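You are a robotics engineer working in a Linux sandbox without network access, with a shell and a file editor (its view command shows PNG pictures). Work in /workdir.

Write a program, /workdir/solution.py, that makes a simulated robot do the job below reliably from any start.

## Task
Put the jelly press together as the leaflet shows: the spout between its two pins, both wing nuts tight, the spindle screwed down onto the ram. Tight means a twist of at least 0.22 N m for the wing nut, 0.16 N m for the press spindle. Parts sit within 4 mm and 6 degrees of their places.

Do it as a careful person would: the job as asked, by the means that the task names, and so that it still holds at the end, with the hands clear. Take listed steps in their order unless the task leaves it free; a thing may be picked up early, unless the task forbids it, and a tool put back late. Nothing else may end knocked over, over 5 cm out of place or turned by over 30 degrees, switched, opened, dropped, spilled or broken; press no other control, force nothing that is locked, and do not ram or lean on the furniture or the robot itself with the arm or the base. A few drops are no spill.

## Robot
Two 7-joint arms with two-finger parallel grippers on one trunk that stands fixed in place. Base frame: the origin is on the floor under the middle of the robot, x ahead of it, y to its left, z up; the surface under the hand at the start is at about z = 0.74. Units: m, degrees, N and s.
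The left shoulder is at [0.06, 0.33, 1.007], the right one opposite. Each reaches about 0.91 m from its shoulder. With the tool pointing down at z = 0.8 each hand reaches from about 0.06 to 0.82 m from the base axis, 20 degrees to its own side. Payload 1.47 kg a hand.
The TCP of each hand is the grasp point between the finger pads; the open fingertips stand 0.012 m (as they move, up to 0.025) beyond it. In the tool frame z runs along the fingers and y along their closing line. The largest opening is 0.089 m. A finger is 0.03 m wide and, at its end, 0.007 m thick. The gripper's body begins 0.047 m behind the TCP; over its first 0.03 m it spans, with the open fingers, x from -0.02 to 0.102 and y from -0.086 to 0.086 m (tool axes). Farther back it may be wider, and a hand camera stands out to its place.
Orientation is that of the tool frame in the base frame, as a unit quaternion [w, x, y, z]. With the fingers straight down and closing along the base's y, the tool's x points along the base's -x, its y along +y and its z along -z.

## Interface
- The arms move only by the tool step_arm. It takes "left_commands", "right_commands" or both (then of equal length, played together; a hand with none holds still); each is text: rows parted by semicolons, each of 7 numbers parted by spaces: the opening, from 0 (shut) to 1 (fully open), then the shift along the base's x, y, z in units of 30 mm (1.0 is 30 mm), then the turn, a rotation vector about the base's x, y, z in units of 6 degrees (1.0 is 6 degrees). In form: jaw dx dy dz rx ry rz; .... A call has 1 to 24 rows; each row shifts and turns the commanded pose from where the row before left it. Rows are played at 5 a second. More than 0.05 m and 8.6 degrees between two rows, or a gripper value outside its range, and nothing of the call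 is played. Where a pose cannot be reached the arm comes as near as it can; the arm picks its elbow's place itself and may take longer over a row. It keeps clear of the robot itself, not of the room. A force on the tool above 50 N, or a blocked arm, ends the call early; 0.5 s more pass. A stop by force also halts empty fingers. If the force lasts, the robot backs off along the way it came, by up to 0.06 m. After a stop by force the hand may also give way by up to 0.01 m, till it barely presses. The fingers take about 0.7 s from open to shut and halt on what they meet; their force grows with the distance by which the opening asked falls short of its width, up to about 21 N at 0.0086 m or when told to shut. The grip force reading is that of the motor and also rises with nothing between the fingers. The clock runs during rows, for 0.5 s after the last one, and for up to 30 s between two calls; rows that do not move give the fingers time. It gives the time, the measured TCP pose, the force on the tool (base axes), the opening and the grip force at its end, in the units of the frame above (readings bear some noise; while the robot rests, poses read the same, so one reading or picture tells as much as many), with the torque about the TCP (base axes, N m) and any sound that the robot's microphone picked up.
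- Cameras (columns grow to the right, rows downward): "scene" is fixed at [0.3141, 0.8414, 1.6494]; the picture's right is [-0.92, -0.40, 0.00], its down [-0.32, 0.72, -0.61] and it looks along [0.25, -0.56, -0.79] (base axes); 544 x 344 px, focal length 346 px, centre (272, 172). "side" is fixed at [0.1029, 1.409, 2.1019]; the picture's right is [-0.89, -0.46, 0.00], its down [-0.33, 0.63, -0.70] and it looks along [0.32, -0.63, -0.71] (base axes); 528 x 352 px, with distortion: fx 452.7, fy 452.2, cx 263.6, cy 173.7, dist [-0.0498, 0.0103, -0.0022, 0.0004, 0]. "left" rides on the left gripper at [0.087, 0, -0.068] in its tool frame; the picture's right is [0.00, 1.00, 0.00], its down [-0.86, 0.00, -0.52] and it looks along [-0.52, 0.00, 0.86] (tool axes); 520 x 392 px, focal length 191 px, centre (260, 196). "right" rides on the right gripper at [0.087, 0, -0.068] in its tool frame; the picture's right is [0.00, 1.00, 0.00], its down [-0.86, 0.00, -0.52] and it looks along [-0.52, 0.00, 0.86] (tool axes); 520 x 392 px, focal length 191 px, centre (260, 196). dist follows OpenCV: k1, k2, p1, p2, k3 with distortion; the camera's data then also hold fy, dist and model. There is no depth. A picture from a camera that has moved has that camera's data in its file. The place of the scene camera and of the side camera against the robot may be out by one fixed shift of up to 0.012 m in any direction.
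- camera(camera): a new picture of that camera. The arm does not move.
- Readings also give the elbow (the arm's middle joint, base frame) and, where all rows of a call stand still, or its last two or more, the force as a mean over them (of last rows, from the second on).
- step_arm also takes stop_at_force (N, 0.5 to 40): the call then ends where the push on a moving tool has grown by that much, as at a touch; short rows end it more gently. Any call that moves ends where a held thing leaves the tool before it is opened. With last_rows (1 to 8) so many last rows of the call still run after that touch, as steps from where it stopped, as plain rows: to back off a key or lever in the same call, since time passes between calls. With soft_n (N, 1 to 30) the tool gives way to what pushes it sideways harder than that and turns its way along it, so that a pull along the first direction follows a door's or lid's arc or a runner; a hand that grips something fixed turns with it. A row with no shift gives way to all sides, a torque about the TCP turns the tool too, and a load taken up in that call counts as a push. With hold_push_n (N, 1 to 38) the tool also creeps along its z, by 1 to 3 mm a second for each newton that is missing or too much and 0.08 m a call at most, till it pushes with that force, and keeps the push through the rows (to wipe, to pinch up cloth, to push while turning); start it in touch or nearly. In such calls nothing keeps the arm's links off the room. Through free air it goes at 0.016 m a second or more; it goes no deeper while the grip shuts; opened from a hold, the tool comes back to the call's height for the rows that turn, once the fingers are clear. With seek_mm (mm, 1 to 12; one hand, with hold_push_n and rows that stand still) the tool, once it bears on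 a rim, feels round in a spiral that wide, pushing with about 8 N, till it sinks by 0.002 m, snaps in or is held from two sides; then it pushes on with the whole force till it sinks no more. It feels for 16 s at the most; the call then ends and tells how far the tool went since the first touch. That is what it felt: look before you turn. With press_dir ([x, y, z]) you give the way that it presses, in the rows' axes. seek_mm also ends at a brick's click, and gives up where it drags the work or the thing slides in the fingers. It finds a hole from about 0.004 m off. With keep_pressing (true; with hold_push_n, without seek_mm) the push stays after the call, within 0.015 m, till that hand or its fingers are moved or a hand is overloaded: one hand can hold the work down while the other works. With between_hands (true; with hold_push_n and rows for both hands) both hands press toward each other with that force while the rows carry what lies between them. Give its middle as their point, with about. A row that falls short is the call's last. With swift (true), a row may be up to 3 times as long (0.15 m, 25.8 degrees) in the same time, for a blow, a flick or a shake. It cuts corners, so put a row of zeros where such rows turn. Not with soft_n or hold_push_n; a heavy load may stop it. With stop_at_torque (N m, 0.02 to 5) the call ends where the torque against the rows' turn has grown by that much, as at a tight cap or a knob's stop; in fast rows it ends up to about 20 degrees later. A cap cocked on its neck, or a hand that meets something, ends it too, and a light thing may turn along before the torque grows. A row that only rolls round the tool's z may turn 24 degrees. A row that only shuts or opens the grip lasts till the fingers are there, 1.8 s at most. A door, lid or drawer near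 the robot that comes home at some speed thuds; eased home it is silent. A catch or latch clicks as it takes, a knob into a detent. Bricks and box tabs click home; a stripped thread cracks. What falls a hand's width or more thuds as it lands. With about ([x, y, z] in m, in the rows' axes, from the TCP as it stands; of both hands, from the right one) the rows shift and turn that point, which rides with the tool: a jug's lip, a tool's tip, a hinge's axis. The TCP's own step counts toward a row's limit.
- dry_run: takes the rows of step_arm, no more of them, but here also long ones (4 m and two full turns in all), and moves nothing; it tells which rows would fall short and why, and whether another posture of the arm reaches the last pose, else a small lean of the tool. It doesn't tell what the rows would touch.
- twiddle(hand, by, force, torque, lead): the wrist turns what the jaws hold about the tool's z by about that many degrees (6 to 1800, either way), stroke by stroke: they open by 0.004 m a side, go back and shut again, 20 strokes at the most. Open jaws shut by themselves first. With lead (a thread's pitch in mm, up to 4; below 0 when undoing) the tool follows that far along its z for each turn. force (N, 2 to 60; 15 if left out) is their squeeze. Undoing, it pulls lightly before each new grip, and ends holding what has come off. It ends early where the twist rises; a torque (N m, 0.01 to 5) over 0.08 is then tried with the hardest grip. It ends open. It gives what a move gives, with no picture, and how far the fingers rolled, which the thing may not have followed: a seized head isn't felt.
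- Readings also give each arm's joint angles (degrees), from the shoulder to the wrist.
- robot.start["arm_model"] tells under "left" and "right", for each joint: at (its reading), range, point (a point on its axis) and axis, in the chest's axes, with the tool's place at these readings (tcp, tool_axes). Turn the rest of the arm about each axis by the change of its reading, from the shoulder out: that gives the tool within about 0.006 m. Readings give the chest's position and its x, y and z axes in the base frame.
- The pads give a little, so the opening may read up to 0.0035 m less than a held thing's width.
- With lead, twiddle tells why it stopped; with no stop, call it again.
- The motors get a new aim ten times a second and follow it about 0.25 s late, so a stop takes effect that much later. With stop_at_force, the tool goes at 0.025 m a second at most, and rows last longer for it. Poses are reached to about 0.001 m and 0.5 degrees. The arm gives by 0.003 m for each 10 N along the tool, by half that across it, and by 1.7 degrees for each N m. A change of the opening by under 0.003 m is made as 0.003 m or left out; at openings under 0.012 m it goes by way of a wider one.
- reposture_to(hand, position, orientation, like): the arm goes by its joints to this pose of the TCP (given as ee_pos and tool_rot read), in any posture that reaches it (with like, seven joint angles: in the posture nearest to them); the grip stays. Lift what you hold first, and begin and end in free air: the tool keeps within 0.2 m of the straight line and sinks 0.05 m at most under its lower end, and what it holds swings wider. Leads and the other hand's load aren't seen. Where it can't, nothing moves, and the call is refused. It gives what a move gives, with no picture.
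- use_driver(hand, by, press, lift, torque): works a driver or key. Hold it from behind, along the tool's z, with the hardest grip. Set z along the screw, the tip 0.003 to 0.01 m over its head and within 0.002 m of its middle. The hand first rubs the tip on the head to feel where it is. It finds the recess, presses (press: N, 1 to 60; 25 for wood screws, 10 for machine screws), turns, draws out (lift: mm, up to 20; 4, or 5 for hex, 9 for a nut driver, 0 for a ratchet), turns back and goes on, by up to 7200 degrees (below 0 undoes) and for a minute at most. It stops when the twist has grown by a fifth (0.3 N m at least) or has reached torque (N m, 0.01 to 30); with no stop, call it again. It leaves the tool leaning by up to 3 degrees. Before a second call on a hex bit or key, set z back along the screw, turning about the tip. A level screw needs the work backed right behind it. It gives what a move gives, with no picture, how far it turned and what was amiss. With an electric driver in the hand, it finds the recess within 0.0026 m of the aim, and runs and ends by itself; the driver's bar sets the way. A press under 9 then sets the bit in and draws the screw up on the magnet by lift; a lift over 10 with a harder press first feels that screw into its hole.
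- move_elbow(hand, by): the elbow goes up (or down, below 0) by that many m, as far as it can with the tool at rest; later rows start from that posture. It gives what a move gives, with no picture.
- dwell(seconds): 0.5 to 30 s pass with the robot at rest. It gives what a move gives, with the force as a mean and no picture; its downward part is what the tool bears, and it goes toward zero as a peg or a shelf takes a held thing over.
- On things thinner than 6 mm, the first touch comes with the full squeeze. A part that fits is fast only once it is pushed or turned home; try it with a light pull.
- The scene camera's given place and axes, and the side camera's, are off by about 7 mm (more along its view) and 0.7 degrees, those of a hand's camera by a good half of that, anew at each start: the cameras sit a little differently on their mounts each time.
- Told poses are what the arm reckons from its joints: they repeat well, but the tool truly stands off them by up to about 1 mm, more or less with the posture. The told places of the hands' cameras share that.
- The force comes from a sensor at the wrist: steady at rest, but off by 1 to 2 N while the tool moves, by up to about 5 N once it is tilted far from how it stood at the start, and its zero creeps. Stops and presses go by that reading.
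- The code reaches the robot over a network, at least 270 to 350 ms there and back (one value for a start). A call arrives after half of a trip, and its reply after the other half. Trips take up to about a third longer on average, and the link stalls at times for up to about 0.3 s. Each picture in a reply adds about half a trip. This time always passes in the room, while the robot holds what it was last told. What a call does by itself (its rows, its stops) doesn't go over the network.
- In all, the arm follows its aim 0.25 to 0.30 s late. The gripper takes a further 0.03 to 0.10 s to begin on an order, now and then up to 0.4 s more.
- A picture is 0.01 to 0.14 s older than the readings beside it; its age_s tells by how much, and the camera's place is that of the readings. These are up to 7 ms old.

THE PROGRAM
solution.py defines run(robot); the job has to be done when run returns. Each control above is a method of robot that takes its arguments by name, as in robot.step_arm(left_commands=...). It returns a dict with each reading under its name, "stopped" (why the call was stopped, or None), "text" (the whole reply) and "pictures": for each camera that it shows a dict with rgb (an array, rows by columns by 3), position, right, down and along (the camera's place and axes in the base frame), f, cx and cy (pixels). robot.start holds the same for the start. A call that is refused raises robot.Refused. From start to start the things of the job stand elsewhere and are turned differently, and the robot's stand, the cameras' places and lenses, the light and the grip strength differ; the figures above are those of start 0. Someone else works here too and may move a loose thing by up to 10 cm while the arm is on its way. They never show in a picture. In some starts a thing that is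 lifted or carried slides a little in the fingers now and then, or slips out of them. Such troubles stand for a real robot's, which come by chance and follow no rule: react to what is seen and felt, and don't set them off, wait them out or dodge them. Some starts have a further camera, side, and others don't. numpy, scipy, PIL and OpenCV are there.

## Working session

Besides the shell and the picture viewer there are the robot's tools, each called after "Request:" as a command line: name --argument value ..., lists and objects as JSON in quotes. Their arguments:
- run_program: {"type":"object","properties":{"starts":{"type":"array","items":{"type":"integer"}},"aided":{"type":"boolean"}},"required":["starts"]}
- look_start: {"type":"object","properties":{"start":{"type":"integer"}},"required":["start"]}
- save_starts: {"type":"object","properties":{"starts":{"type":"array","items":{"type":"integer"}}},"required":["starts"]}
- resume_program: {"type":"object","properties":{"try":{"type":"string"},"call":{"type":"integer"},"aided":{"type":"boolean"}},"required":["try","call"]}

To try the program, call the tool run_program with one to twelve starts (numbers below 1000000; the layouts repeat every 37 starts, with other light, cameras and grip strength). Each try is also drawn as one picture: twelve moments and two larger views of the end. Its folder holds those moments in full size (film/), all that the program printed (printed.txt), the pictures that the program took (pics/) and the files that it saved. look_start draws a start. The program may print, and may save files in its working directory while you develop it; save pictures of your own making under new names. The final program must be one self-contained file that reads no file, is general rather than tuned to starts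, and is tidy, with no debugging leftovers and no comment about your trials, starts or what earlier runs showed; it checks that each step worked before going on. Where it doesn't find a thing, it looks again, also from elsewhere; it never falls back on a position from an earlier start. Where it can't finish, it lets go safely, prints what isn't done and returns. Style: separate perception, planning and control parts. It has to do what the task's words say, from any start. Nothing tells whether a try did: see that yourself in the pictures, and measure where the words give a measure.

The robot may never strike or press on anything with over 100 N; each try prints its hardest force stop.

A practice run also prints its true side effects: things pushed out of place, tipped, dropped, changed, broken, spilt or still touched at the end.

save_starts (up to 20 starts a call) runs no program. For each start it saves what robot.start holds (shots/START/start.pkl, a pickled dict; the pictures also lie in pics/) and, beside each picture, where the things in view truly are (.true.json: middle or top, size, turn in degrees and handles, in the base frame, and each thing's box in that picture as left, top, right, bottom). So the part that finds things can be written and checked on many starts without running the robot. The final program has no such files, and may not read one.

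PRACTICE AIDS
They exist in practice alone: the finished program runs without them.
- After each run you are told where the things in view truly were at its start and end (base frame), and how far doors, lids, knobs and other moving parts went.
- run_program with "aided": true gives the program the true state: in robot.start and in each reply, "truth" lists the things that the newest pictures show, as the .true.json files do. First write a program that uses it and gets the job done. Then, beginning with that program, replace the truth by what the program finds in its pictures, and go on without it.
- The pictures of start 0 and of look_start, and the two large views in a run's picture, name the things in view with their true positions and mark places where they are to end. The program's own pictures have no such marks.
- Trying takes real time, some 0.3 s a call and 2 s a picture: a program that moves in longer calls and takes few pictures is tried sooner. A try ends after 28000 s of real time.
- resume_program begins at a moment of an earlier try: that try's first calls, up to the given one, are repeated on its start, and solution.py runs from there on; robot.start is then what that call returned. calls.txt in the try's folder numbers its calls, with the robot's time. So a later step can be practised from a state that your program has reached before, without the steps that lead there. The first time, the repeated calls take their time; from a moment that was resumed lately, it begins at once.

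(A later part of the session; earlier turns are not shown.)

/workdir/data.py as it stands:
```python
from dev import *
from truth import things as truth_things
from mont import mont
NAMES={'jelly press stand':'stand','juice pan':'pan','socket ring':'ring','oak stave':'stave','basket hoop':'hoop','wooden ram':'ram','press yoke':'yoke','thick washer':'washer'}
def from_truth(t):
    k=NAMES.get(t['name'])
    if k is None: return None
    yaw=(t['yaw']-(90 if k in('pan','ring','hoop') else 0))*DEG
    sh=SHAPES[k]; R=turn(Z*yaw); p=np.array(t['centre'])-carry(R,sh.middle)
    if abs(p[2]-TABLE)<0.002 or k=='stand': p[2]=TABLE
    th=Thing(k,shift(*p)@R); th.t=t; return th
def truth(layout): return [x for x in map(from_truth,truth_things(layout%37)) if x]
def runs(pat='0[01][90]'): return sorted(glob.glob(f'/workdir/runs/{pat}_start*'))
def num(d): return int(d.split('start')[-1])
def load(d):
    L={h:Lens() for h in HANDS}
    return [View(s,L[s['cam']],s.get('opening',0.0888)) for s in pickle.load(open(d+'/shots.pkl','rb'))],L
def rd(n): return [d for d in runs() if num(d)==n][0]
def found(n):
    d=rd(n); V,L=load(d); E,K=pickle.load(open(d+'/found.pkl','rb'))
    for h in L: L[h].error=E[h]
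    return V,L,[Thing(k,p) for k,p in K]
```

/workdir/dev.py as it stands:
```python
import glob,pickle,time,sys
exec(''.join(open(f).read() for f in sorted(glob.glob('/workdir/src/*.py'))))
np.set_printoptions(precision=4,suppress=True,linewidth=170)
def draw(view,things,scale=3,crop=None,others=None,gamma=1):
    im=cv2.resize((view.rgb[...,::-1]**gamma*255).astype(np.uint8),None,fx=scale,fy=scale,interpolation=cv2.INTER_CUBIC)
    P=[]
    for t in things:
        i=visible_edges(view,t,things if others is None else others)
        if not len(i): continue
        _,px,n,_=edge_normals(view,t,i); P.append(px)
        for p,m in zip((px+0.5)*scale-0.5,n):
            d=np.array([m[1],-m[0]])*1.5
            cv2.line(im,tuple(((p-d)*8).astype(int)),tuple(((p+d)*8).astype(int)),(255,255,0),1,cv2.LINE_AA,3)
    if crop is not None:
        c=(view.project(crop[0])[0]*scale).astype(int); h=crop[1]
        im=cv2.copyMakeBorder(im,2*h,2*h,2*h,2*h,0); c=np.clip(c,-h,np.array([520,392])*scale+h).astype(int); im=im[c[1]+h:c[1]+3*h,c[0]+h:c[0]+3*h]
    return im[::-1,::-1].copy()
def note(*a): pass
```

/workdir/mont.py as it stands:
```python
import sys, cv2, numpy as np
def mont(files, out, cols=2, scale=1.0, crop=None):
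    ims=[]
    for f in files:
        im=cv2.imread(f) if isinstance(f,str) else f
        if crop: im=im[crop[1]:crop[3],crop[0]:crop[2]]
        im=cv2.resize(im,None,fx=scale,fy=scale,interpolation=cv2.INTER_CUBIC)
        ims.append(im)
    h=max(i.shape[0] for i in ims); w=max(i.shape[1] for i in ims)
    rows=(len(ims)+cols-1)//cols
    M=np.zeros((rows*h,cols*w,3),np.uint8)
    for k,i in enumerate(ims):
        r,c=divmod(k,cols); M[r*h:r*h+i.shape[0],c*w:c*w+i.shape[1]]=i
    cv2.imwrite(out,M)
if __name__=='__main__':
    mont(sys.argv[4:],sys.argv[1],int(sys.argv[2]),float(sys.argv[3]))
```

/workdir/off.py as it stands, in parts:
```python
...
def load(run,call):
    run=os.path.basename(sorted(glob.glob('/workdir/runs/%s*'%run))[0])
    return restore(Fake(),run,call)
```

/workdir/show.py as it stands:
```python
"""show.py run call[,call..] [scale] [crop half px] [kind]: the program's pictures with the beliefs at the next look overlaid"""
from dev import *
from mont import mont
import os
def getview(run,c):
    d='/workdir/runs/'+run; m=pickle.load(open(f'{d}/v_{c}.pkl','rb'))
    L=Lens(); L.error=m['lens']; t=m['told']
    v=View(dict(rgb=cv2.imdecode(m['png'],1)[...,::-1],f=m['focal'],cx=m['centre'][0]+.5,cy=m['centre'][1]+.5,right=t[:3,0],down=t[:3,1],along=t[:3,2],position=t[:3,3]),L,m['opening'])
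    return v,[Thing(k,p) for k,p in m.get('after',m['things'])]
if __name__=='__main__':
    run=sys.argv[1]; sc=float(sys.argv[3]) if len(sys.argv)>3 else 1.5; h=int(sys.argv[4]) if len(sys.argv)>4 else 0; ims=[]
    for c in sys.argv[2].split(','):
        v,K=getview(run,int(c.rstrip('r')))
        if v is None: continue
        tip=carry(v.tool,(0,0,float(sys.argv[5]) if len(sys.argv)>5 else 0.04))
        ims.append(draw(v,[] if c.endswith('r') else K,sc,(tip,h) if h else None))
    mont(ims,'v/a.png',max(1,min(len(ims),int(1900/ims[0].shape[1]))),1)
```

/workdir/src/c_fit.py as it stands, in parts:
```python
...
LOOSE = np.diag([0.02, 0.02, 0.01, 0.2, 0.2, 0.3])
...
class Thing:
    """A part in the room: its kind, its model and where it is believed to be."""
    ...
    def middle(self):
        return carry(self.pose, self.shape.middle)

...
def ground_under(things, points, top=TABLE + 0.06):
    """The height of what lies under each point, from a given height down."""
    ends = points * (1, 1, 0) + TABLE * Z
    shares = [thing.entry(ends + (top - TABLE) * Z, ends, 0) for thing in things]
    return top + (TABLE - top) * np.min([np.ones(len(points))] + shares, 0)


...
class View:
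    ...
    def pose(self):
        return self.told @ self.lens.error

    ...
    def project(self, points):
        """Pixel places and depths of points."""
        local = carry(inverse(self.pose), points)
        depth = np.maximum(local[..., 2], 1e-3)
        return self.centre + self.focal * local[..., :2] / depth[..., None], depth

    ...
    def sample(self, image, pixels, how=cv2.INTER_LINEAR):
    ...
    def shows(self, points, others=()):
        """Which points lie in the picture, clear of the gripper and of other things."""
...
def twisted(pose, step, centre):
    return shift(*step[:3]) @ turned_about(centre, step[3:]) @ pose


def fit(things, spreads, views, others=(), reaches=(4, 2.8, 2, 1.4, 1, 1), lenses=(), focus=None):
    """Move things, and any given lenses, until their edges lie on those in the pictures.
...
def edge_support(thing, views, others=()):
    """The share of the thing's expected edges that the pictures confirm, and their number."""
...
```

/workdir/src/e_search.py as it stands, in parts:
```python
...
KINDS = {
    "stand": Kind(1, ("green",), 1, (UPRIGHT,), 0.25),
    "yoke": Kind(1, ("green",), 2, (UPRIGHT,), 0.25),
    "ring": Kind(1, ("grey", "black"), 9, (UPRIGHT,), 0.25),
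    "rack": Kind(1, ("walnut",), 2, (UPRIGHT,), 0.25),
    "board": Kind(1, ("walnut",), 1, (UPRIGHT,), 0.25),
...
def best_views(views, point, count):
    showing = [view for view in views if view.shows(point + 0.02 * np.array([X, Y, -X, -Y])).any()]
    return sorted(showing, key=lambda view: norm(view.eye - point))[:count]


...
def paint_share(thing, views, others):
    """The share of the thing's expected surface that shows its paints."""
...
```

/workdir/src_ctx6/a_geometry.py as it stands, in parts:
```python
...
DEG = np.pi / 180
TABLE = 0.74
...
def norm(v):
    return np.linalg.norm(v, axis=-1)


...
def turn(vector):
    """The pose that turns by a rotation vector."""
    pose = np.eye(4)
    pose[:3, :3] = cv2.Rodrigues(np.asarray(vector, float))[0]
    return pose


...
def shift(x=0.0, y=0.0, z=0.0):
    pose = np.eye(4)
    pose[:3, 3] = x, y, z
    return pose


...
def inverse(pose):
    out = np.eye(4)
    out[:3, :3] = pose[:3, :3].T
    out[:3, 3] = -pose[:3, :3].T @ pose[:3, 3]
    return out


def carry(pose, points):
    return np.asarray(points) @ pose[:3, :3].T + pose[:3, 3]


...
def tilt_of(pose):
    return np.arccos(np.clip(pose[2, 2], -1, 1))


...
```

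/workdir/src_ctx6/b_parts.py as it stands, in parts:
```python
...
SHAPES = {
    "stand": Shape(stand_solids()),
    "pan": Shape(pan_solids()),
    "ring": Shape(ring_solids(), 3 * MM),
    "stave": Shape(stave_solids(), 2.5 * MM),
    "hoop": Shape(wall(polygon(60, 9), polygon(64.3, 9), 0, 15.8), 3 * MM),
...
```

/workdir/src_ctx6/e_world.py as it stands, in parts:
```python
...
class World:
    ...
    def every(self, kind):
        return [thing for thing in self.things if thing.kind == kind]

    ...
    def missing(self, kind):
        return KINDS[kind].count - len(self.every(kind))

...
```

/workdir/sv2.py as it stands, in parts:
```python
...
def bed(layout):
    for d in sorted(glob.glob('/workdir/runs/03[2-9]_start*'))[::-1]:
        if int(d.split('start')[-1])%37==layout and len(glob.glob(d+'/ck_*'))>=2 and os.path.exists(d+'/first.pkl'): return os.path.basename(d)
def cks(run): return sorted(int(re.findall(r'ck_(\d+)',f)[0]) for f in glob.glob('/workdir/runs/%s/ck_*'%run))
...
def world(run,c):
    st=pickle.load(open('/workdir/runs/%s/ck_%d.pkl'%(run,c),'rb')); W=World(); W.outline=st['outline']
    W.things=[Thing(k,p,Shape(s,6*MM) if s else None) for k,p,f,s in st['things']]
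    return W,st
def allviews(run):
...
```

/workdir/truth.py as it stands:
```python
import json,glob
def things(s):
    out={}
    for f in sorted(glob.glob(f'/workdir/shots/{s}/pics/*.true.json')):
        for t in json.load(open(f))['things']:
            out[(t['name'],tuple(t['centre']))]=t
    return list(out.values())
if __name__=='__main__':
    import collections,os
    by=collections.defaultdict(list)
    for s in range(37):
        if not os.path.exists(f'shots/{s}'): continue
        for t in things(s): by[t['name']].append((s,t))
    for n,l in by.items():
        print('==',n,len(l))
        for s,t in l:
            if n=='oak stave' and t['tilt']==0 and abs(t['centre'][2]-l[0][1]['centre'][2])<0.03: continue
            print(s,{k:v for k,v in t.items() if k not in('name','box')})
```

Request:
run_program --starts '[179,180,181,182,183,184,189,194,196]'

```text
start 179: the program ran to its end; ended at 166 s after 53 calls; force stops 0; side effects: none; picture: runs/035_start179/film.png
truly, at the start (base frame, m): jelly press stand middle [0.665, 0.3, 0.835], turned -90.0 degrees; juice pan middle [0.544, 0.595, 0.75], turned -84.0 degrees; socket ring middle [0.785, 0.583, 0.749], turned -85.0 degrees; oak stave middle [0.487, 0.088, 0.795], turned -86.0 degrees; oak stave middle [0.51, 0.16, 0.787], turned 79.0 degrees; oak stave middle [0.598, 0.143, 0.787], turned 2.0 degrees; oak stave middle [0.445, 0.156, 0.787], turned 78.0 degrees; oak stave middle [0.497, -0.215, 0.787], turned -79.0 degrees; oak stave middle [0.436, -0.213, 0.787], turned -78.0 degrees; oak stave middle [0.65, -0.041, 0.787], turned 172.0 degrees; oak stave middle [0.538, -0.199, 0.787], turned -83.0 degrees; oak stave middle [0.721, -0.022, 0.787], turned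 0.0 degrees; basket hoop middle [0.723, 0.073, 0.748], turned -92.0 degrees; wooden ram middle [0.81, 0.781, 0.788], turned 0.0 degrees; press yoke middle [0.474, 0.328, 0.751], turned -91.0 degrees; thick washer middle [0.601, -0.1, 0.758], turned -90.0 degrees
truly, at the end (base frame, m): jelly press stand middle [0.665, 0.3, 0.835], turned -90.0 degrees; juice pan middle [0.544, 0.595, 0.75], turned -84.0 degrees; socket ring middle [0.785, 0.583, 0.749], turned -85.0 degrees; oak stave middle [0.487, 0.088, 0.795], turned -86.0 degrees; oak stave middle [0.51, 0.16, 0.787], turned 79.0 degrees; oak stave middle [0.598, 0.143, 0.787], turned 2.0 degrees; oak stave middle [0.445, 0.156, 0.787], turned 78.0 degrees; oak stave middle [0.497, -0.215, 0.787], turned -79.0 degrees; oak stave middle [0.436, -0.213, 0.787], turned -78.0 degrees; oak stave middle [0.65, -0.041, 0.787], turned 172.0 degrees; oak stave middle [0.538, -0.199, 0.787], turned -83.0 degrees; oak stave middle [0.721, -0.022, 0.787], turned 0.0 degrees; basket hoop middle [0.723, 0.073, 0.748], turned -92.0 degrees; wooden ram middle [0.81, 0.781, 0.788], turned 0.0 degrees; press yoke middle [0.474, 0.328, 0.751], turned -91.0 degrees; thick washer middle [0.601, -0.1, 0.758], turned -90.0 degrees

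start 180: the program ran to its end; ended at 176 s after 56 calls; force stops 0; side effects: none; picture: runs/035_start180/film.png
truly, at the start (base frame, m): jelly press stand middle [0.648, 0.268, 0.835], turned -88.0 degrees; juice pan middle [0.525, 0.629, 0.75], turned -151.0 degrees; socket ring middle [0.804, 0.515, 0.749], turned -87.0 degrees; oak stave middle [0.502, 0.12, 0.787], turned -161.0 degrees; oak stave middle [0.446, -0.047, 0.787], turned -41.0 degrees; oak stave middle [0.684, 0.07, 0.787], turned 0.0 degrees; oak stave middle [0.615, -0.256, 0.787], turned -17.0 degrees; oak stave middle [0.648, -0.027, 0.787], turned -91.0 degrees; oak stave middle [0.608, -0.124, 0.76], turned 179.0 degrees; oak stave middle [0.443, 0.111, 0.787], turned -58.0 degrees; oak stave middle [0.426, 0.03, 0.787], turned -12.0 degrees; oak stave middle [0.431, -0.165, 0.787], turned -176.0 degrees; basket hoop middle [0.805, -0.002, 0.748], turned 177.0 degrees; wooden ram middle [0.814, 0.68, 0.788], turned -138.0 degrees; press yoke middle [0.465, 0.276, 0.751], turned -92.0 degrees; thick washer middle [0.643, -0.15, 0.758], turned -90.0 degrees
truly, at the end (base frame, m): jelly press stand middle [0.648, 0.268, 0.835], turned -88.0 degrees; juice pan middle [0.525, 0.629, 0.75], turned -151.0 degrees; socket ring middle [0.804, 0.515, 0.749], turned -87.0 degrees; oak stave middle [0.502, 0.12, 0.787], turned -161.0 degrees; oak stave middle [0.446, -0.047, 0.787], turned -41.0 degrees; oak stave middle [0.684, 0.07, 0.787], turned 0.0 degrees; oak stave middle [0.615, -0.256, 0.787], turned -17.0 degrees; oak stave middle [0.648, -0.027, 0.787], turned -91.0 degrees; oak stave middle [0.608, -0.124, 0.76], turned 179.0 degrees; oak stave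 middle [0.443, 0.111, 0.787], turned -58.0 degrees; oak stave middle [0.426, 0.03, 0.787], turned -12.0 degrees; oak stave middle [0.431, -0.165, 0.787], turned -176.0 degrees; basket hoop middle [0.805, -0.002, 0.748], turned 177.0 degrees; wooden ram middle [0.814, 0.68, 0.788], turned -138.0 degrees; press yoke middle [0.465, 0.276, 0.751], turned -92.0 degrees; thick washer middle [0.601, -0.145, 0.758], turned -91.0 degrees

start 181: the program ran to its end; ended at 180 s after 58 calls; force stops 0; side effects: none; picture: runs/035_start181/film.png
truly, at the start (base frame, m): jelly press stand middle [0.572, 0.138, 0.835], turned 91.0 degrees; juice pan middle [0.43, 0.435, 0.75], turned -89.0 degrees; socket ring middle [0.641, 0.422, 0.749], turned -87.0 degrees; oak stave middle [0.429, 0.155, 0.787], turned 58.0 degrees; oak stave middle [0.495, -0.116, 0.755], turned -61.0 degrees; oak stave middle [0.356, 0.04, 0.787], turned 101.0 degrees; oak stave middle [0.371, 0.22, 0.787], turned 104.0 degrees; oak stave middle [0.578, -0.332, 0.787], turned 84.0 degrees; oak stave middle [0.696, -0.246, 0.787], turned -13.0 degrees; oak stave middle [0.276, -0.173, 0.787], turned 3.0 degrees; oak stave middle [0.365, -0.33, 0.787], turned 25.0 degrees; oak stave middle [0.429, 0.062, 0.787], turned 155.0 degrees; basket hoop middle [0.576, -0.091, 0.748], turned -83.0 degrees; wooden ram middle [0.579, 0.652, 0.788], turned -149.0 degrees; press yoke middle [0.308, 0.137, 0.751], turned 89.0 degrees; thick washer middle [0.451, -0.25, 0.758], turned -90.0 degrees
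truly, at the end (base frame, m): jelly press stand middle [0.572, 0.138, 0.835], turned 91.0 degrees; juice pan middle [0.43, 0.435, 0.75], turned -89.0 degrees; socket ring middle [0.641, 0.422, 0.749], turned -87.0 degrees; oak stave middle [0.429, 0.155, 0.787], turned 58.0 degrees; oak stave middle [0.495, -0.116, 0.755], turned -61.0 degrees; oak stave middle [0.356, 0.04, 0.787], turned 101.0 degrees; oak stave middle [0.371, 0.22, 0.787], turned 104.0 degrees; oak stave middle [0.578, -0.332, 0.787], turned 84.0 degrees; oak stave middle [0.696, -0.246, 0.787], turned -13.0 degrees; oak stave middle [0.276, -0.173, 0.787], turned 3.0 degrees; oak stave middle [0.365, -0.33, 0.787], turned 25.0 degrees; oak stave middle [0.429, 0.062, 0.787], turned 155.0 degrees; basket hoop middle [0.576, -0.091, 0.748], turned -83.0 degrees; wooden ram middle [0.579, 0.652, 0.788], turned -149.0 degrees; press yoke middle [0.308, 0.137, 0.751], turned 89.0 degrees; thick washer middle [0.451, -0.25, 0.758], turned -90.0 degrees

start 182: the program ran to its end; ended at 164 s after 50 calls; force stops 0; side effects: none; picture: runs/035_start182/film.png
truly, at the start (base frame, m): jelly press stand middle [0.616, 0.128, 0.835], turned -90.0 degrees; juice pan middle [0.492, 0.439, 0.75], turned -89.0 degrees; socket ring middle [0.699, 0.452, 0.749], turned -101.0 degrees; oak stave middle [0.384, -0.198, 0.787], turned -123.0 degrees; oak stave middle [0.502, 0.299, 0.787], turned 23.0 degrees; oak stave middle [0.461, 0.152, 0.787], turned 66.0 degrees; oak stave middle [0.521, -0.203, 0.751], turned 83.0 degrees; oak stave middle [0.397, -0.32, 0.787], turned -9.0 degrees; oak stave middle [0.759, 0.118, 0.787], turned 74.0 degrees; oak stave middle [0.473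, 0.089, 0.787], turned 169.0 degrees; oak stave middle [0.446, -0.37, 0.787], turned -54.0 degrees; oak stave middle [0.59, -0.33, 0.787], turned -128.0 degrees; basket hoop middle [0.722, -0.114, 0.748], turned 95.0 degrees; wooden ram middle [0.69, 0.675, 0.788], turned 154.0 degrees; press yoke middle [0.39, 0.159, 0.751], turned -84.0 degrees; thick washer middle [0.553, -0.252, 0.758], turned -90.0 degrees
truly, at the end (base frame, m): jelly press stand middle [0.616, 0.128, 0.835], turned -90.0 degrees; juice pan middle [0.492, 0.439, 0.75], turned -89.0 degrees; socket ring middle [0.699, 0.452, 0.749], turned -101.0 degrees; oak stave middle [0.384, -0.198, 0.787], turned -123.0 degrees; oak stave middle [0.502, 0.299, 0.787], turned 23.0 degrees; oak stave middle [0.461, 0.152, 0.787], turned 66.0 degrees; oak stave middle [0.521, -0.203, 0.751], turned 83.0 degrees; oak stave middle [0.397, -0.32, 0.787], turned -9.0 degrees; oak stave middle [0.759, 0.118, 0.787], turned 74.0 degrees; oak stave middle [0.473, 0.089, 0.787], turned 169.0 degrees; oak stave middle [0.446, -0.37, 0.787], turned -54.0 degrees; oak stave middle [0.59, -0.33, 0.787], turned -128.0 degrees; basket hoop middle [0.722, -0.114, 0.748], turned 95.0 degrees; wooden ram middle [0.69, 0.675, 0.788], turned 154.0 degrees; press yoke middle [0.39, 0.159, 0.751], turned -84.0 degrees; thick washer middle [0.553, -0.252, 0.758], turned -90.0 degrees

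start 183: the program ran to its end; ended at 182 s after 57 calls; force stops 0; side effects: none; picture: runs/035_start183/film.png
truly, at the start (base frame, m): jelly press stand middle [0.692, 0.278, 0.835], turned -92.0 degrees; juice pan middle [0.515, 0.635, 0.75], turned 103.0 degrees; socket ring middle [0.746, 0.508, 0.749], turned -2.0 degrees; oak stave middle [0.566, 0.096, 0.787], turned -37.0 degrees; oak stave middle [0.763, 0.065, 0.787], turned -177.0 degrees; oak stave middle [0.518, 0.2, 0.787], turned 146.0 degrees; oak stave middle [0.616, -0.222, 0.787], turned 153.0 degrees; oak stave middle [0.648, 0.101, 0.787], turned -153.0 degrees; oak stave middle [0.375, 0.041, 0.787], turned 49.0 degrees; oak stave middle [0.459, 0.24, 0.787], turned -89.0 degrees; oak stave middle [0.487, 0.153, 0.787], turned -156.0 degrees; oak stave middle [0.51, 0.095, 0.787], turned -163.0 degrees; basket hoop middle [0.651, -0.022, 0.748], turned -84.0 degrees; wooden ram middle [0.747, 0.681, 0.788], turned -41.0 degrees; press yoke middle [0.405, 0.234, 0.751], turned 92.0 degrees; thick washer middle [0.551, -0.15, 0.758], turned -90.0 degrees
truly, at the end (base frame, m): jelly press stand middle [0.692, 0.278, 0.835], turned -92.0 degrees; juice pan middle [0.515, 0.635, 0.75], turned 103.0 degrees; socket ring middle [0.746, 0.508, 0.749], turned -2.0 degrees; oak stave middle [0.566, 0.096, 0.787], turned -37.0 degrees; oak stave middle [0.763, 0.065, 0.787], turned -177.0 degrees; oak stave middle [0.518, 0.2, 0.787], turned 146.0 degrees; oak stave middle [0.616, -0.222, 0.787], turned 153.0 degrees; oak stave middle [0.648, 0.101, 0.787], turned -153.0 degrees; oak stave middle [0.375, 0.041, 0.787], turned 49.0 degrees; oak stave middle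 [0.459, 0.24, 0.787], turned -89.0 degrees; oak stave middle [0.487, 0.153, 0.787], turned -156.0 degrees; oak stave middle [0.51, 0.095, 0.787], turned -163.0 degrees; basket hoop middle [0.651, -0.022, 0.748], turned -84.0 degrees; wooden ram middle [0.747, 0.681, 0.788], turned -41.0 degrees; press yoke middle [0.405, 0.234, 0.751], turned 92.0 degrees; thick washer middle [0.551, -0.15, 0.758], turned -90.0 degrees

start 184: the program ran to its end; ended at 162 s after 50 calls; force stops 0; side effects: none; picture: runs/035_start184/film.png
truly, at the start (base frame, m): jelly press stand middle [0.598, 0.09, 0.835], turned -98.0 degrees; juice pan middle [0.53, 0.469, 0.75], turned -4.0 degrees; socket ring middle [0.726, 0.358, 0.749], turned -80.0 degrees; oak stave middle [0.395, -0.232, 0.787], turned 16.0 degrees; oak stave middle [0.605, -0.194, 0.746], turned 41.0 degrees; oak stave middle [0.397, -0.092, 0.787], turned 82.0 degrees; oak stave middle [0.607, -0.393, 0.787], turned -144.0 degrees; oak stave middle [0.761, -0.393, 0.787], turned 32.0 degrees; oak stave middle [0.418, -0.018, 0.787], turned 120.0 degrees; oak stave middle [0.462, -0.404, 0.787], turned -47.0 degrees; oak stave middle [0.39, -0.181, 0.787], turned 56.0 degrees; oak stave middle [0.535, -0.196, 0.795], turned -90.0 degrees; basket hoop middle [0.69, -0.157, 0.748], turned -90.0 degrees; wooden ram middle [0.777, 0.541, 0.788], turned 161.0 degrees; press yoke middle [0.439, 0.17, 0.751], turned -90.0 degrees; thick washer middle [0.551, -0.3, 0.758], turned -90.0 degrees
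truly, at the end (base frame, m): jelly press stand middle [0.598, 0.09, 0.835], turned -98.0 degrees; juice pan middle [0.53, 0.469, 0.75], turned -4.0 degrees; socket ring middle [0.726, 0.358, 0.749], turned -80.0 degrees; oak stave middle [0.395, -0.232, 0.787], turned 16.0 degrees; oak stave middle [0.605, -0.194, 0.746], turned 41.0 degrees; oak stave middle [0.397, -0.092, 0.787], turned 82.0 degrees; oak stave middle [0.607, -0.393, 0.787], turned -144.0 degrees; oak stave middle [0.761, -0.393, 0.787], turned 32.0 degrees; oak stave middle [0.418, -0.018, 0.787], turned 120.0 degrees; oak stave middle [0.462, -0.404, 0.787], turned -47.0 degrees; oak stave middle [0.39, -0.181, 0.787], turned 56.0 degrees; oak stave middle [0.535, -0.196, 0.795], turned -90.0 degrees; basket hoop middle [0.69, -0.157, 0.748], turned -90.0 degrees; wooden ram middle [0.777, 0.541, 0.788], turned 161.0 degrees; press yoke middle [0.439, 0.17, 0.751], turned -90.0 degrees; thick washer middle [0.551, -0.3, 0.758], turned -90.0 degrees

start 189: the program ran to its end; ended at 173 s after 56 calls; force stops 0; side effects: none; picture: runs/035_start189/film.png
truly, at the start (base frame, m): jelly press stand middle [0.567, 0.142, 0.835], turned -91.0 degrees; juice pan middle [0.496, 0.621, 0.75], turned -85.0 degrees; socket ring middle [0.588, 0.416, 0.749], turned -162.0 degrees; oak stave middle [0.428, 0.03, 0.787], turned 121.0 degrees; oak stave middle [0.54, -0.058, 0.787], turned -124.0 degrees; oak stave middle [0.72, 0.011, 0.787], turned 151.0 degrees; oak stave middle [0.381, 0.034, 0.787], turned -91.0 degrees; oak stave middle [0.542, -0.177, 0.787], turned 172.0 degrees; oak stave middle [0.7, -0.256, 0.787], turned 161.0 degrees; oak stave middle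 [0.468, -0.346, 0.787], turned -127.0 degrees; oak stave middle [0.534, -0.37, 0.787], turned -93.0 degrees; oak stave middle [0.51, -0.015, 0.787], turned 175.0 degrees; basket hoop middle [0.653, -0.099, 0.748], turned -98.0 degrees; wooden ram middle [0.8, 0.534, 0.788], turned 60.0 degrees; press yoke middle [0.391, 0.224, 0.751], turned -104.0 degrees; thick washer middle [0.501, -0.25, 0.758], turned -90.0 degrees
truly, at the end (base frame, m): jelly press stand middle [0.567, 0.142, 0.835], turned -91.0 degrees; juice pan middle [0.496, 0.621, 0.75], turned -85.0 degrees; socket ring middle [0.588, 0.416, 0.749], turned -162.0 degrees; oak stave middle [0.428, 0.03, 0.787], turned 121.0 degrees; oak stave middle [0.54, -0.058, 0.787], turned -124.0 degrees; oak stave middle [0.72, 0.011, 0.787], turned 151.0 degrees; oak stave middle [0.381, 0.034, 0.787], turned -91.0 degrees; oak stave middle [0.542, -0.177, 0.787], turned 172.0 degrees; oak stave middle [0.7, -0.256, 0.787], turned 161.0 degrees; oak stave middle [0.468, -0.346, 0.787], turned -127.0 degrees; oak stave middle [0.534, -0.37, 0.787], turned -93.0 degrees; oak stave middle [0.51, -0.015, 0.787], turned 175.0 degrees; basket hoop middle [0.653, -0.099, 0.748], turned -98.0 degrees; wooden ram middle [0.8, 0.534, 0.788], turned 60.0 degrees; press yoke middle [0.391, 0.224, 0.751], turned -104.0 degrees; thick washer middle [0.501, -0.25, 0.758], turned -90.0 degrees

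start 194: the program ran to its end; ended at 170 s after 52 calls; force stops 0; side effects: none; picture: runs/035_start194/film.png
truly, at the start (base frame, m): jelly press stand middle [0.597, 0.175, 0.835], turned -95.0 degrees; juice pan middle [0.467, 0.481, 0.75], turned 66.0 degrees; socket ring middle [0.75, 0.463, 0.749], turned 74.0 degrees; oak stave middle [0.577, -0.15, 0.787], turned 82.0 degrees; oak stave middle [0.402, 0.031, 0.787], turned 154.0 degrees; oak stave middle [0.564, -0.005, 0.787], turned 1.0 degrees; oak stave middle [0.724, -0.242, 0.787], turned -13.0 degrees; oak stave middle [0.499, -0.193, 0.787], turned 178.0 degrees; oak stave middle [0.56, -0.34, 0.787], turned 142.0 degrees; oak stave middle [0.497, -0.368, 0.787], turned 148.0 degrees; oak stave middle [0.438, -0.345, 0.787], turned -177.0 degrees; oak stave middle [0.747, 0.037, 0.787], turned -66.0 degrees; basket hoop middle [0.673, -0.085, 0.748], turned -176.0 degrees; wooden ram middle [0.818, 0.64, 0.788], turned 51.0 degrees; press yoke middle [0.41, 0.187, 0.751], turned 104.0 degrees; thick washer middle [0.551, -0.25, 0.758], turned -90.0 degrees
truly, at the end (base frame, m): jelly press stand middle [0.597, 0.175, 0.835], turned -95.0 degrees; juice pan middle [0.467, 0.481, 0.75], turned 66.0 degrees; socket ring middle [0.75, 0.463, 0.749], turned 74.0 degrees; oak stave middle [0.577, -0.15, 0.787], turned 82.0 degrees; oak stave middle [0.402, 0.031, 0.787], turned 154.0 degrees; oak stave middle [0.564, -0.005, 0.787], turned 1.0 degrees; oak stave middle [0.724, -0.242, 0.787], turned -13.0 degrees; oak stave middle [0.499, -0.193, 0.787], turned 178.0 degrees; oak stave middle [0.56, -0.34, 0.787], turned 142.0 degrees; oak stave middle [0.497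, -0.368, 0.787], turned 148.0 degrees; oak stave middle [0.438, -0.345, 0.787], turned -177.0 degrees; oak stave middle [0.747, 0.037, 0.787], turned -66.0 degrees; basket hoop middle [0.673, -0.085, 0.748], turned -176.0 degrees; wooden ram middle [0.818, 0.64, 0.788], turned 51.0 degrees; press yoke middle [0.41, 0.187, 0.751], turned 104.0 degrees; thick washer middle [0.551, -0.25, 0.758], turned -90.0 degrees

start 196: the program ran to its end; ended at 181 s after 55 calls; force stops 0; side effects: none; picture: runs/035_start196/film.png
truly, at the start (base frame, m): jelly press stand middle [0.567, 0.291, 0.835], turned -173.0 degrees; juice pan middle [0.405, 0.687, 0.75], turned 166.0 degrees; socket ring middle [0.632, 0.523, 0.749], turned -108.0 degrees; oak stave middle [0.32, 0.138, 0.787], turned -145.0 degrees; oak stave middle [0.566, 0.14, 0.787], turned -178.0 degrees; oak stave middle [0.431, -0.262, 0.787], turned 110.0 degrees; oak stave middle [0.287, 0.38, 0.787], turned -34.0 degrees; oak stave middle [0.302, -0.017, 0.787], turned -66.0 degrees; oak stave middle [0.353, -0.194, 0.787], turned -128.0 degrees; oak stave middle [0.695, -0.048, 0.787], turned 18.0 degrees; oak stave middle [0.551, -0.195, 0.787], turned 37.0 degrees; oak stave middle [0.443, -0.205, 0.787], turned 108.0 degrees; basket hoop middle [0.544, 0.038, 0.748], turned 99.0 degrees; wooden ram middle [0.637, 0.773, 0.788], turned 119.0 degrees; press yoke middle [0.343, 0.301, 0.751], turned -93.0 degrees; thick washer middle [0.451, -0.1, 0.758], turned -90.0 degrees
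truly, at the end (base frame, m): jelly press stand middle [0.567, 0.291, 0.835], turned -173.0 degrees; juice pan middle [0.405, 0.687, 0.75], turned 166.0 degrees; socket ring middle [0.632, 0.523, 0.749], turned -108.0 degrees; oak stave middle [0.32, 0.138, 0.787], turned -145.0 degrees; oak stave middle [0.566, 0.14, 0.787], turned -178.0 degrees; oak stave middle [0.431, -0.262, 0.787], turned 110.0 degrees; oak stave middle [0.287, 0.38, 0.787], turned -34.0 degrees; oak stave middle [0.302, -0.017, 0.787], turned -66.0 degrees; oak stave middle [0.353, -0.194, 0.787], turned -128.0 degrees; oak stave middle [0.695, -0.048, 0.787], turned 18.0 degrees; oak stave middle [0.551, -0.195, 0.787], turned 37.0 degrees; oak stave middle [0.443, -0.205, 0.787], turned 108.0 degrees; basket hoop middle [0.544, 0.038, 0.748], turned 99.0 degrees; wooden ram middle [0.637, 0.773, 0.788], turned 119.0 degrees; press yoke middle [0.343, 0.301, 0.751], turned -93.0 degrees; thick washer middle [0.451, -0.1, 0.758], turned -90.0 degrees
```

```bash
cd /workdir && cat > t19.py <<'EOF'
from sv2 import *
from data import NAMES, truth_things
for n in range(37):
    run=bed(n); W,st=world(run,cks(run)[0]); out=[]
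    for k in KINDS:
        if k!='nut' and W.missing(k): out.append('MISSING %s %d'%(k,W.missing(k)))
    worst=0
    for t in truth_things(n):
        k=NAMES.get(t['name'])
        if not k or not W.every(k): continue
        th=min(W.every(k),key=lambda x:norm(x.middle[:2]-t['centre'][:2])); e=norm(th.middle[:2]-t['centre'][:2])*1e3
        if e>4 and k not in('stand',): out.append('%s off %.0f'%(k,e))
        if k=='stave' and t['tilt']>5: out.append('lying stave %.0f/%.0f z%.3f'%(t['tilt'],tilt_of(th.pose)/DEG,th.middle[2]))
    sp=W.every('spindle'); 
    if sp and tilt_of(sp[0].pose)>1: out.append('spindle lies %s'%sp[0].middle[:2].round(2))
    cl=[(c.middle[:2].round(2).tolist(),round(c.shape.high[2]-TABLE,2)) for c in W.every('clutter') if c.shape.high[2]<TABLE+0.06]
    print(n,'; '.join(out),'| clutter',len(W.every('clutter')),'low',len(cl))
EOF
python t19.py
cat > t20.py <<'EOF'
from sv2 import *
ims=[]
for n in range(37):
    run=bed(n); W,far,near,L=allviews(run); b=W.every('board')[0]
    c=carry(b.pose,(-0.09,0,0)); u,w=np.meshgrid(np.arange(-0.13,0.13,0.001),np.arange(-0.09,0.09,0.001))
    P=carry(b.pose,np.stack([u-0.085,w,0*u+0.01],-1))
    v=max(near,key=lambda v:v.shows(P[::10,::10].reshape(-1,3),W.every('stave')).mean())
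    im=(v.sample(v.rgb,v.project(P)[0])[...,::-1]*255).astype(np.uint8).copy(); cv2.putText(im,str(n),(3,18),0,0.6,(0,0,255),2); ims.append(im)
mont(ims,'v/a.png',7,1)
EOF
python t20.py
```

```text
0 ring off 4 | clutter 3 low 0
1 ring off 4; hoop off 4 | clutter 2 low 0
2 ring off 6; hoop off 6; spindle lies [ 0.85 -0.17] | clutter 2 low 0
3 ring off 5; hoop off 5 | clutter 4 low 1
4 spindle lies [ 0.79 -0.18] | clutter 2 low 0
5  | clutter 5 low 1
6 ring off 5; lying stave 90/90 z0.755; hoop off 4; spindle lies [ 0.75 -0.15] | clutter 3 low 1
7  | clutter 2 low 0
8 lying stave 90/90 z0.756; spindle lies [ 0.66 -0.21] | clutter 2 low 0
9  | clutter 2 low 0
10 ring off 5; lying stave 90/90 z0.755; hoop off 4; spindle lies [ 0.83 -0.12] | clutter 2 low 0
11 ring off 5 | clutter 2 low 0
12 ring off 5; hoop off 5 | clutter 2 low 0
13  | clutter 5 low 1
14  | clutter 2 low 0
15 ring off 5; spindle lies [ 0.67 -0.29] | clutter 2 low 0
16 ring off 5 | clutter 2 low 0
17 spindle lies [ 0.79 -0.33] | clutter 2 low 0
18  | clutter 2 low 0
19 ring off 5; spindle lies [ 0.64 -0.18] | clutter 2 low 0
20  | clutter 3 low 0
21 MISSING stave 1; ring off 4; stave off 37 | clutter 2 low 0
22 MISSING stave 1; ring off 4; stave off 73; hoop off 4; spindle lies [ 0.72 -0.29] | clutter 2 low 0
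23 lying stave 90/90 z0.747; spindle lies [ 0.91 -0.22] | clutter 4 low 0
24  | clutter 5 low 1
25 ring off 5; hoop off 5 | clutter 3 low 0
26 lying stave 90/90 z0.756; spindle lies [ 0.73 -0.14] | clutter 3 low 0
27  | clutter 2 low 0
28 hoop off 5; spindle lies [ 0.79 -0.16] | clutter 2 low 0
29 spindle lies [ 0.63 -0.22] | clutter 2 low 0
30 spindle lies [ 0.76 -0.07] | clutter 2 low 0
31  | clutter 2 low 0
32 MISSING washer 1; ring off 5; lying stave 72/105 z0.759; spindle lies [ 0.77 -0.14] | clutter 2 low 0
33 ring off 4; lying stave 90/90 z0.756; hoop off 4 | clutter 4 low 0
34 ring off 4; lying stave 88/89 z0.752; spindle lies [ 0.75 -0.29] | clutter 2 low 0
35 hoop off 4; spindle lies [ 0.68 -0.17] | clutter 3 low 0
36 MISSING stave 1; ring off 4; lying stave 90/90 z0.746; stave off 51; hoop off 5; spindle lies [ 0.76 -0.29] | clutter 4 low 0
```

View /workdir/v/a.png

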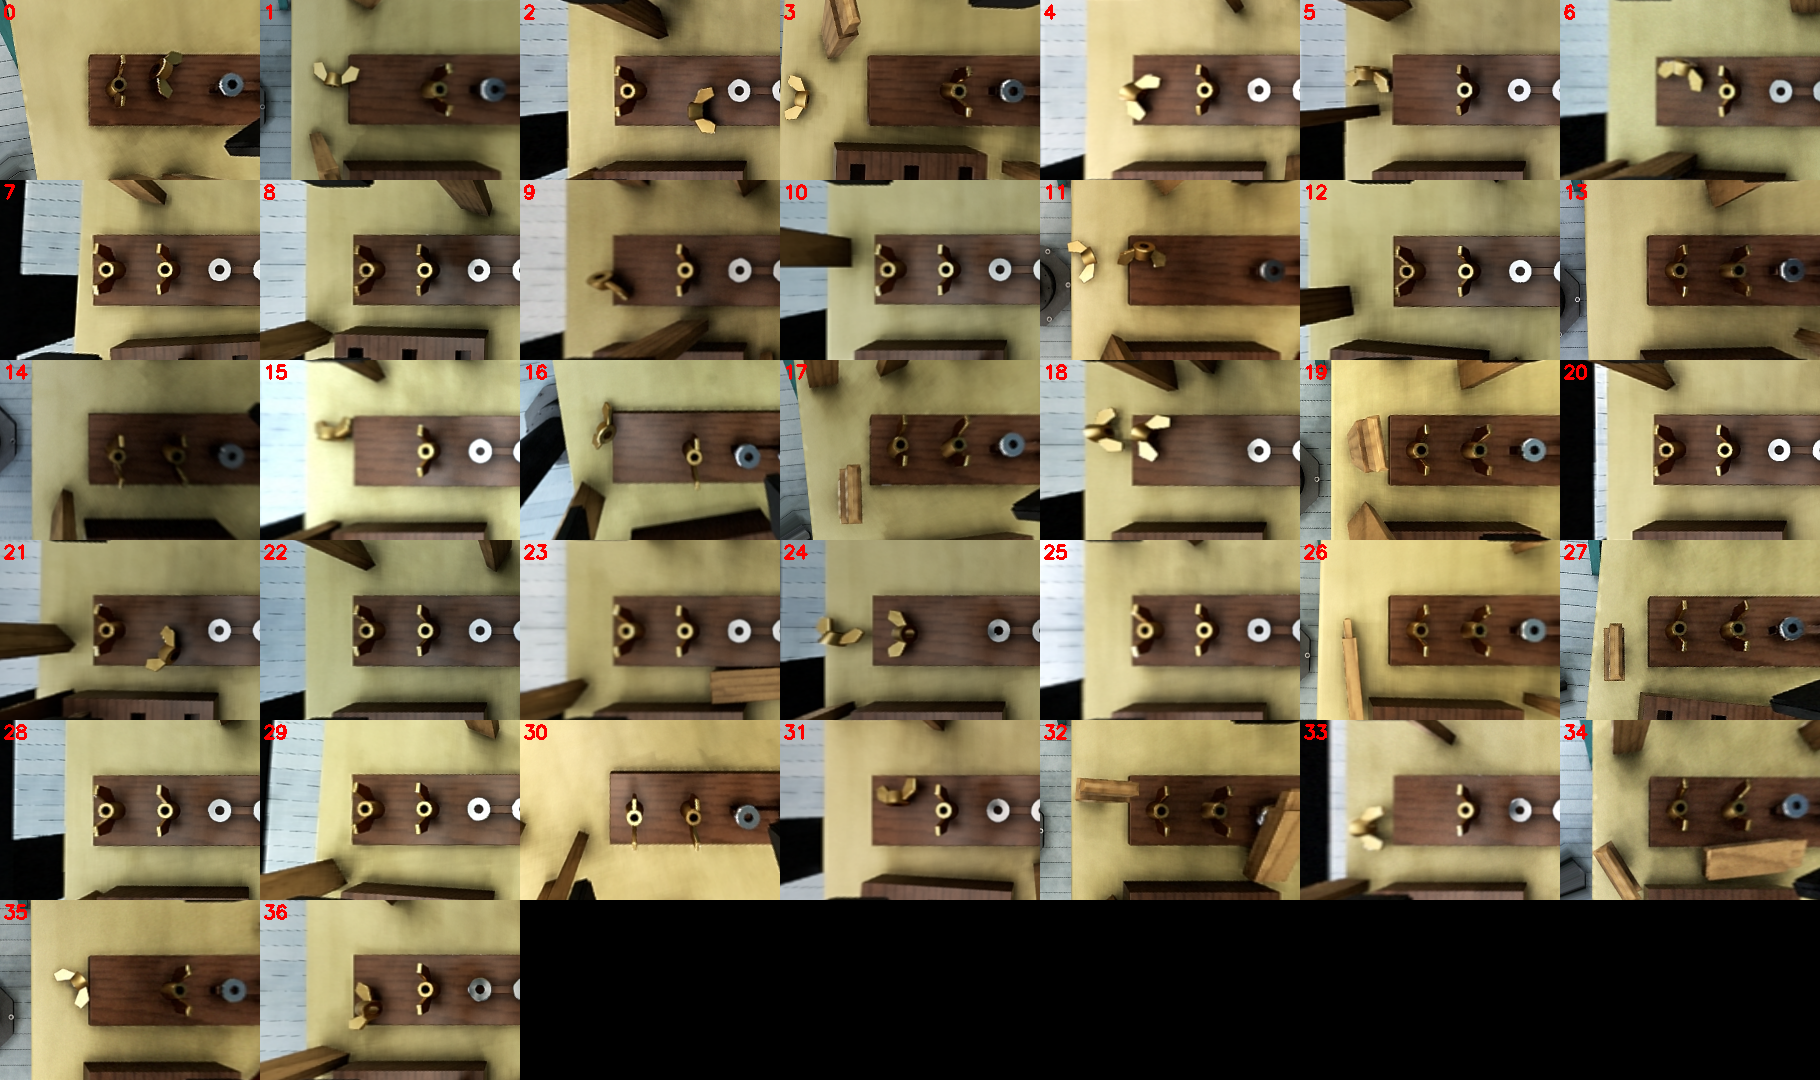

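```bash
cd /workdir && cat > t21.py <<'EOF'
"""brute-force reference poses of nuts"""
from sv2 import *
# rough places in the board frame read off the montage (px in the 260x180 tile)
P={0:[(118,85),(168,75)],1:[(75,76)],2:[(182,108)],3:[(15,98)],4:[(98,95)],5:[(66,80)],6:[(120,75)],9:[(88,103)],11:[(44,80),(103,75)],15:[(75,70)],16:[(84,68)],18:[(65,70),(108,75)],21:[(162,108)],24:[(56,92),(120,93)],31:[(118,75)],33:[(68,108)],35:[(75,85)],36:[(106,103)]}
rng=np.random.default_rng(0); out={}
for n in list(P)[int(sys.argv[1])::2]:
    W,far,near,L=allviews(bed(n)); b=W.every('board')[0]; K=[t for t in W.things if t.kind!='clutter']; out[n]=[]
    for u,w in P[n]:
        c=carry(b.pose,(u*1e-3-0.215,w*1e-3-0.09,0)); c[2]=ground_under(K,c[None])[0]+0.008
        V=best_views(near,c,4); res=[]
        def tryit(pose,reaches):
            t=Thing('nut',pose); fit([t],[LOOSE*0.5],V,K,reaches); res.append((edge_support(t,V,K)[0],t))
        for yaw in np.arange(0,360,20):
            for tilt,roll in ((98,0),(98,25),(98,-25),(65,0),(0,0))[:5 if yaw<180 else 4]:
                R=turn(Z*yaw*DEG)@turn(X*tilt*DEG)@turn(Z*roll*DEG); tryit(shift(*c-carry(R,SHAPES['nut'].middle))@R,(6,4,4,2.8,2,1.4))
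        for it in range(4):
            top=sorted(res,key=lambda p:-p[0])[:4]
            for v,t in top:
                for k in range(5): tryit(twisted(t.pose,np.r_[rng.normal(0,0.002,3),rng.normal(0,0.15,3)],t.middle),(4,2.8,2,1.4,1,1))
        v,t=max(res,key=lambda p:p[0]); out[n].append(t.pose)
        cl=t.cloud; low=(cl[:,2]-ground_under(K,cl)).min()
        print(n,'edge %.2f paint %.2f'%(v,paint_share(t,V,K)),'board xy',(carry(inverse(b.pose),t.middle)*1e3).round(),'tilt %.0f xincl %.0f low %.1f'%(tilt_of(t.pose)/DEG,np.arcsin(t.pose[2,0])/DEG,low*1e3),flush=True)
pickle.dump(out,open('nutref%s.pkl'%sys.argv[1],'wb'))
EOF
export OMP_NUM_THREADS=1; time (python t21.py 0 > a.log & python t21.py 1 > b.log; wait); sort -n a.log b.log
cat > t22.py <<'EOF'
from sv2 import *
R={**pickle.load(open('nutref0.pkl','rb')),**pickle.load(open('nutref1.pkl','rb'))}; ims=[]
for n in sorted(R):
    W,far,near,L=allviews(bed(n))
    for p in R[n]:
        t=Thing('nut',p)
        for v in (best_views(near,t.middle,4)*2)[:4]:
            im=draw(v,[t],2,(t.middle,75),W.things); cv2.putText(im,str(n),(3,14),0,0.5,(0,0,255),1); ims.append(im)
mont(ims,'v/a.png',12,1)
EOF
python t22.py
```

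```text
0 edge 0.70 paint 0.68 board xy [-54. -14.  17.] tilt 103 xincl 1 low 1.9
0 edge 0.76 paint 0.86 board xy [-101.   -1.   20.] tilt 0 xincl 0 low 0.8
1 edge 0.74 paint 0.75 board xy [-141.  -15.    8.] tilt 95 xincl 12 low -0.0
2 edge 0.63 paint 0.65 board xy [-30.  19.  15.] tilt 96 xincl 0 low -1.1
3 edge 0.54 paint 0.72 board xy [-199.    8.    6.] tilt 95 xincl 1 low -1.5
4 edge 0.62 paint 0.72 board xy [-110.    5.   15.] tilt 99 xincl -2 low -0.7
5 edge 0.73 paint 0.76 board xy [-149.  -12.    7.] tilt 98 xincl 1 low 0.0
6 edge 0.61 paint 0.81 board xy [-90. -17.  14.] tilt 98 xincl 0 low -1.6
9 edge 0.44 paint 0.78 board xy [-122.   14.   11.] tilt 119 xincl -25 low -4.2
11 edge 0.69 paint 0.76 board xy [-171.  -11.    8.] tilt 98 xincl -11 low -0.1
11 edge 0.71 paint 0.75 board xy [-115.  -14.   14.] tilt 125 xincl -8 low -0.6
15 edge 0.55 paint 0.70 board xy [-146.  -21.    7.] tilt 96 xincl 9 low -1.3
16 edge 0.38 paint 0.81 board xy [-132.  -24.    7.] tilt 125 xincl 4 low -5.5
18 edge 0.36 paint 0.69 board xy [-105.  -19.   18.] tilt 66 xincl 8 low -2.7
18 edge 0.65 paint 0.83 board xy [-151.  -19.    8.] tilt 99 xincl -1 low 1.0
21 edge 0.69 paint 0.82 board xy [-48.  20.  15.] tilt 102 xincl 1 low -0.4
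24 edge 0.68 paint 0.74 board xy [-160.    3.    7.] tilt 99 xincl -0 low 0.0
24 edge 0.68 paint 0.89 board xy [-90.   3.  16.] tilt 99 xincl 1 low 0.6
31 edge 0.61 paint 0.82 board xy [-92. -16.  17.] tilt 98 xincl 8 low 1.2
33 edge 0.55 paint 0.80 board xy [-147.   18.    7.] tilt 100 xincl -1 low -0.2
35 edge 0.54 paint 0.66 board xy [-141.   -6.    8.] tilt 102 xincl -18 low -2.2
36 edge 0.72 paint 0.85 board xy [-106.   17.   16.] tilt 100 xincl 0 low 0.3
real	1m12.446s
user	2m19.415s
sys	0m0.240s
```

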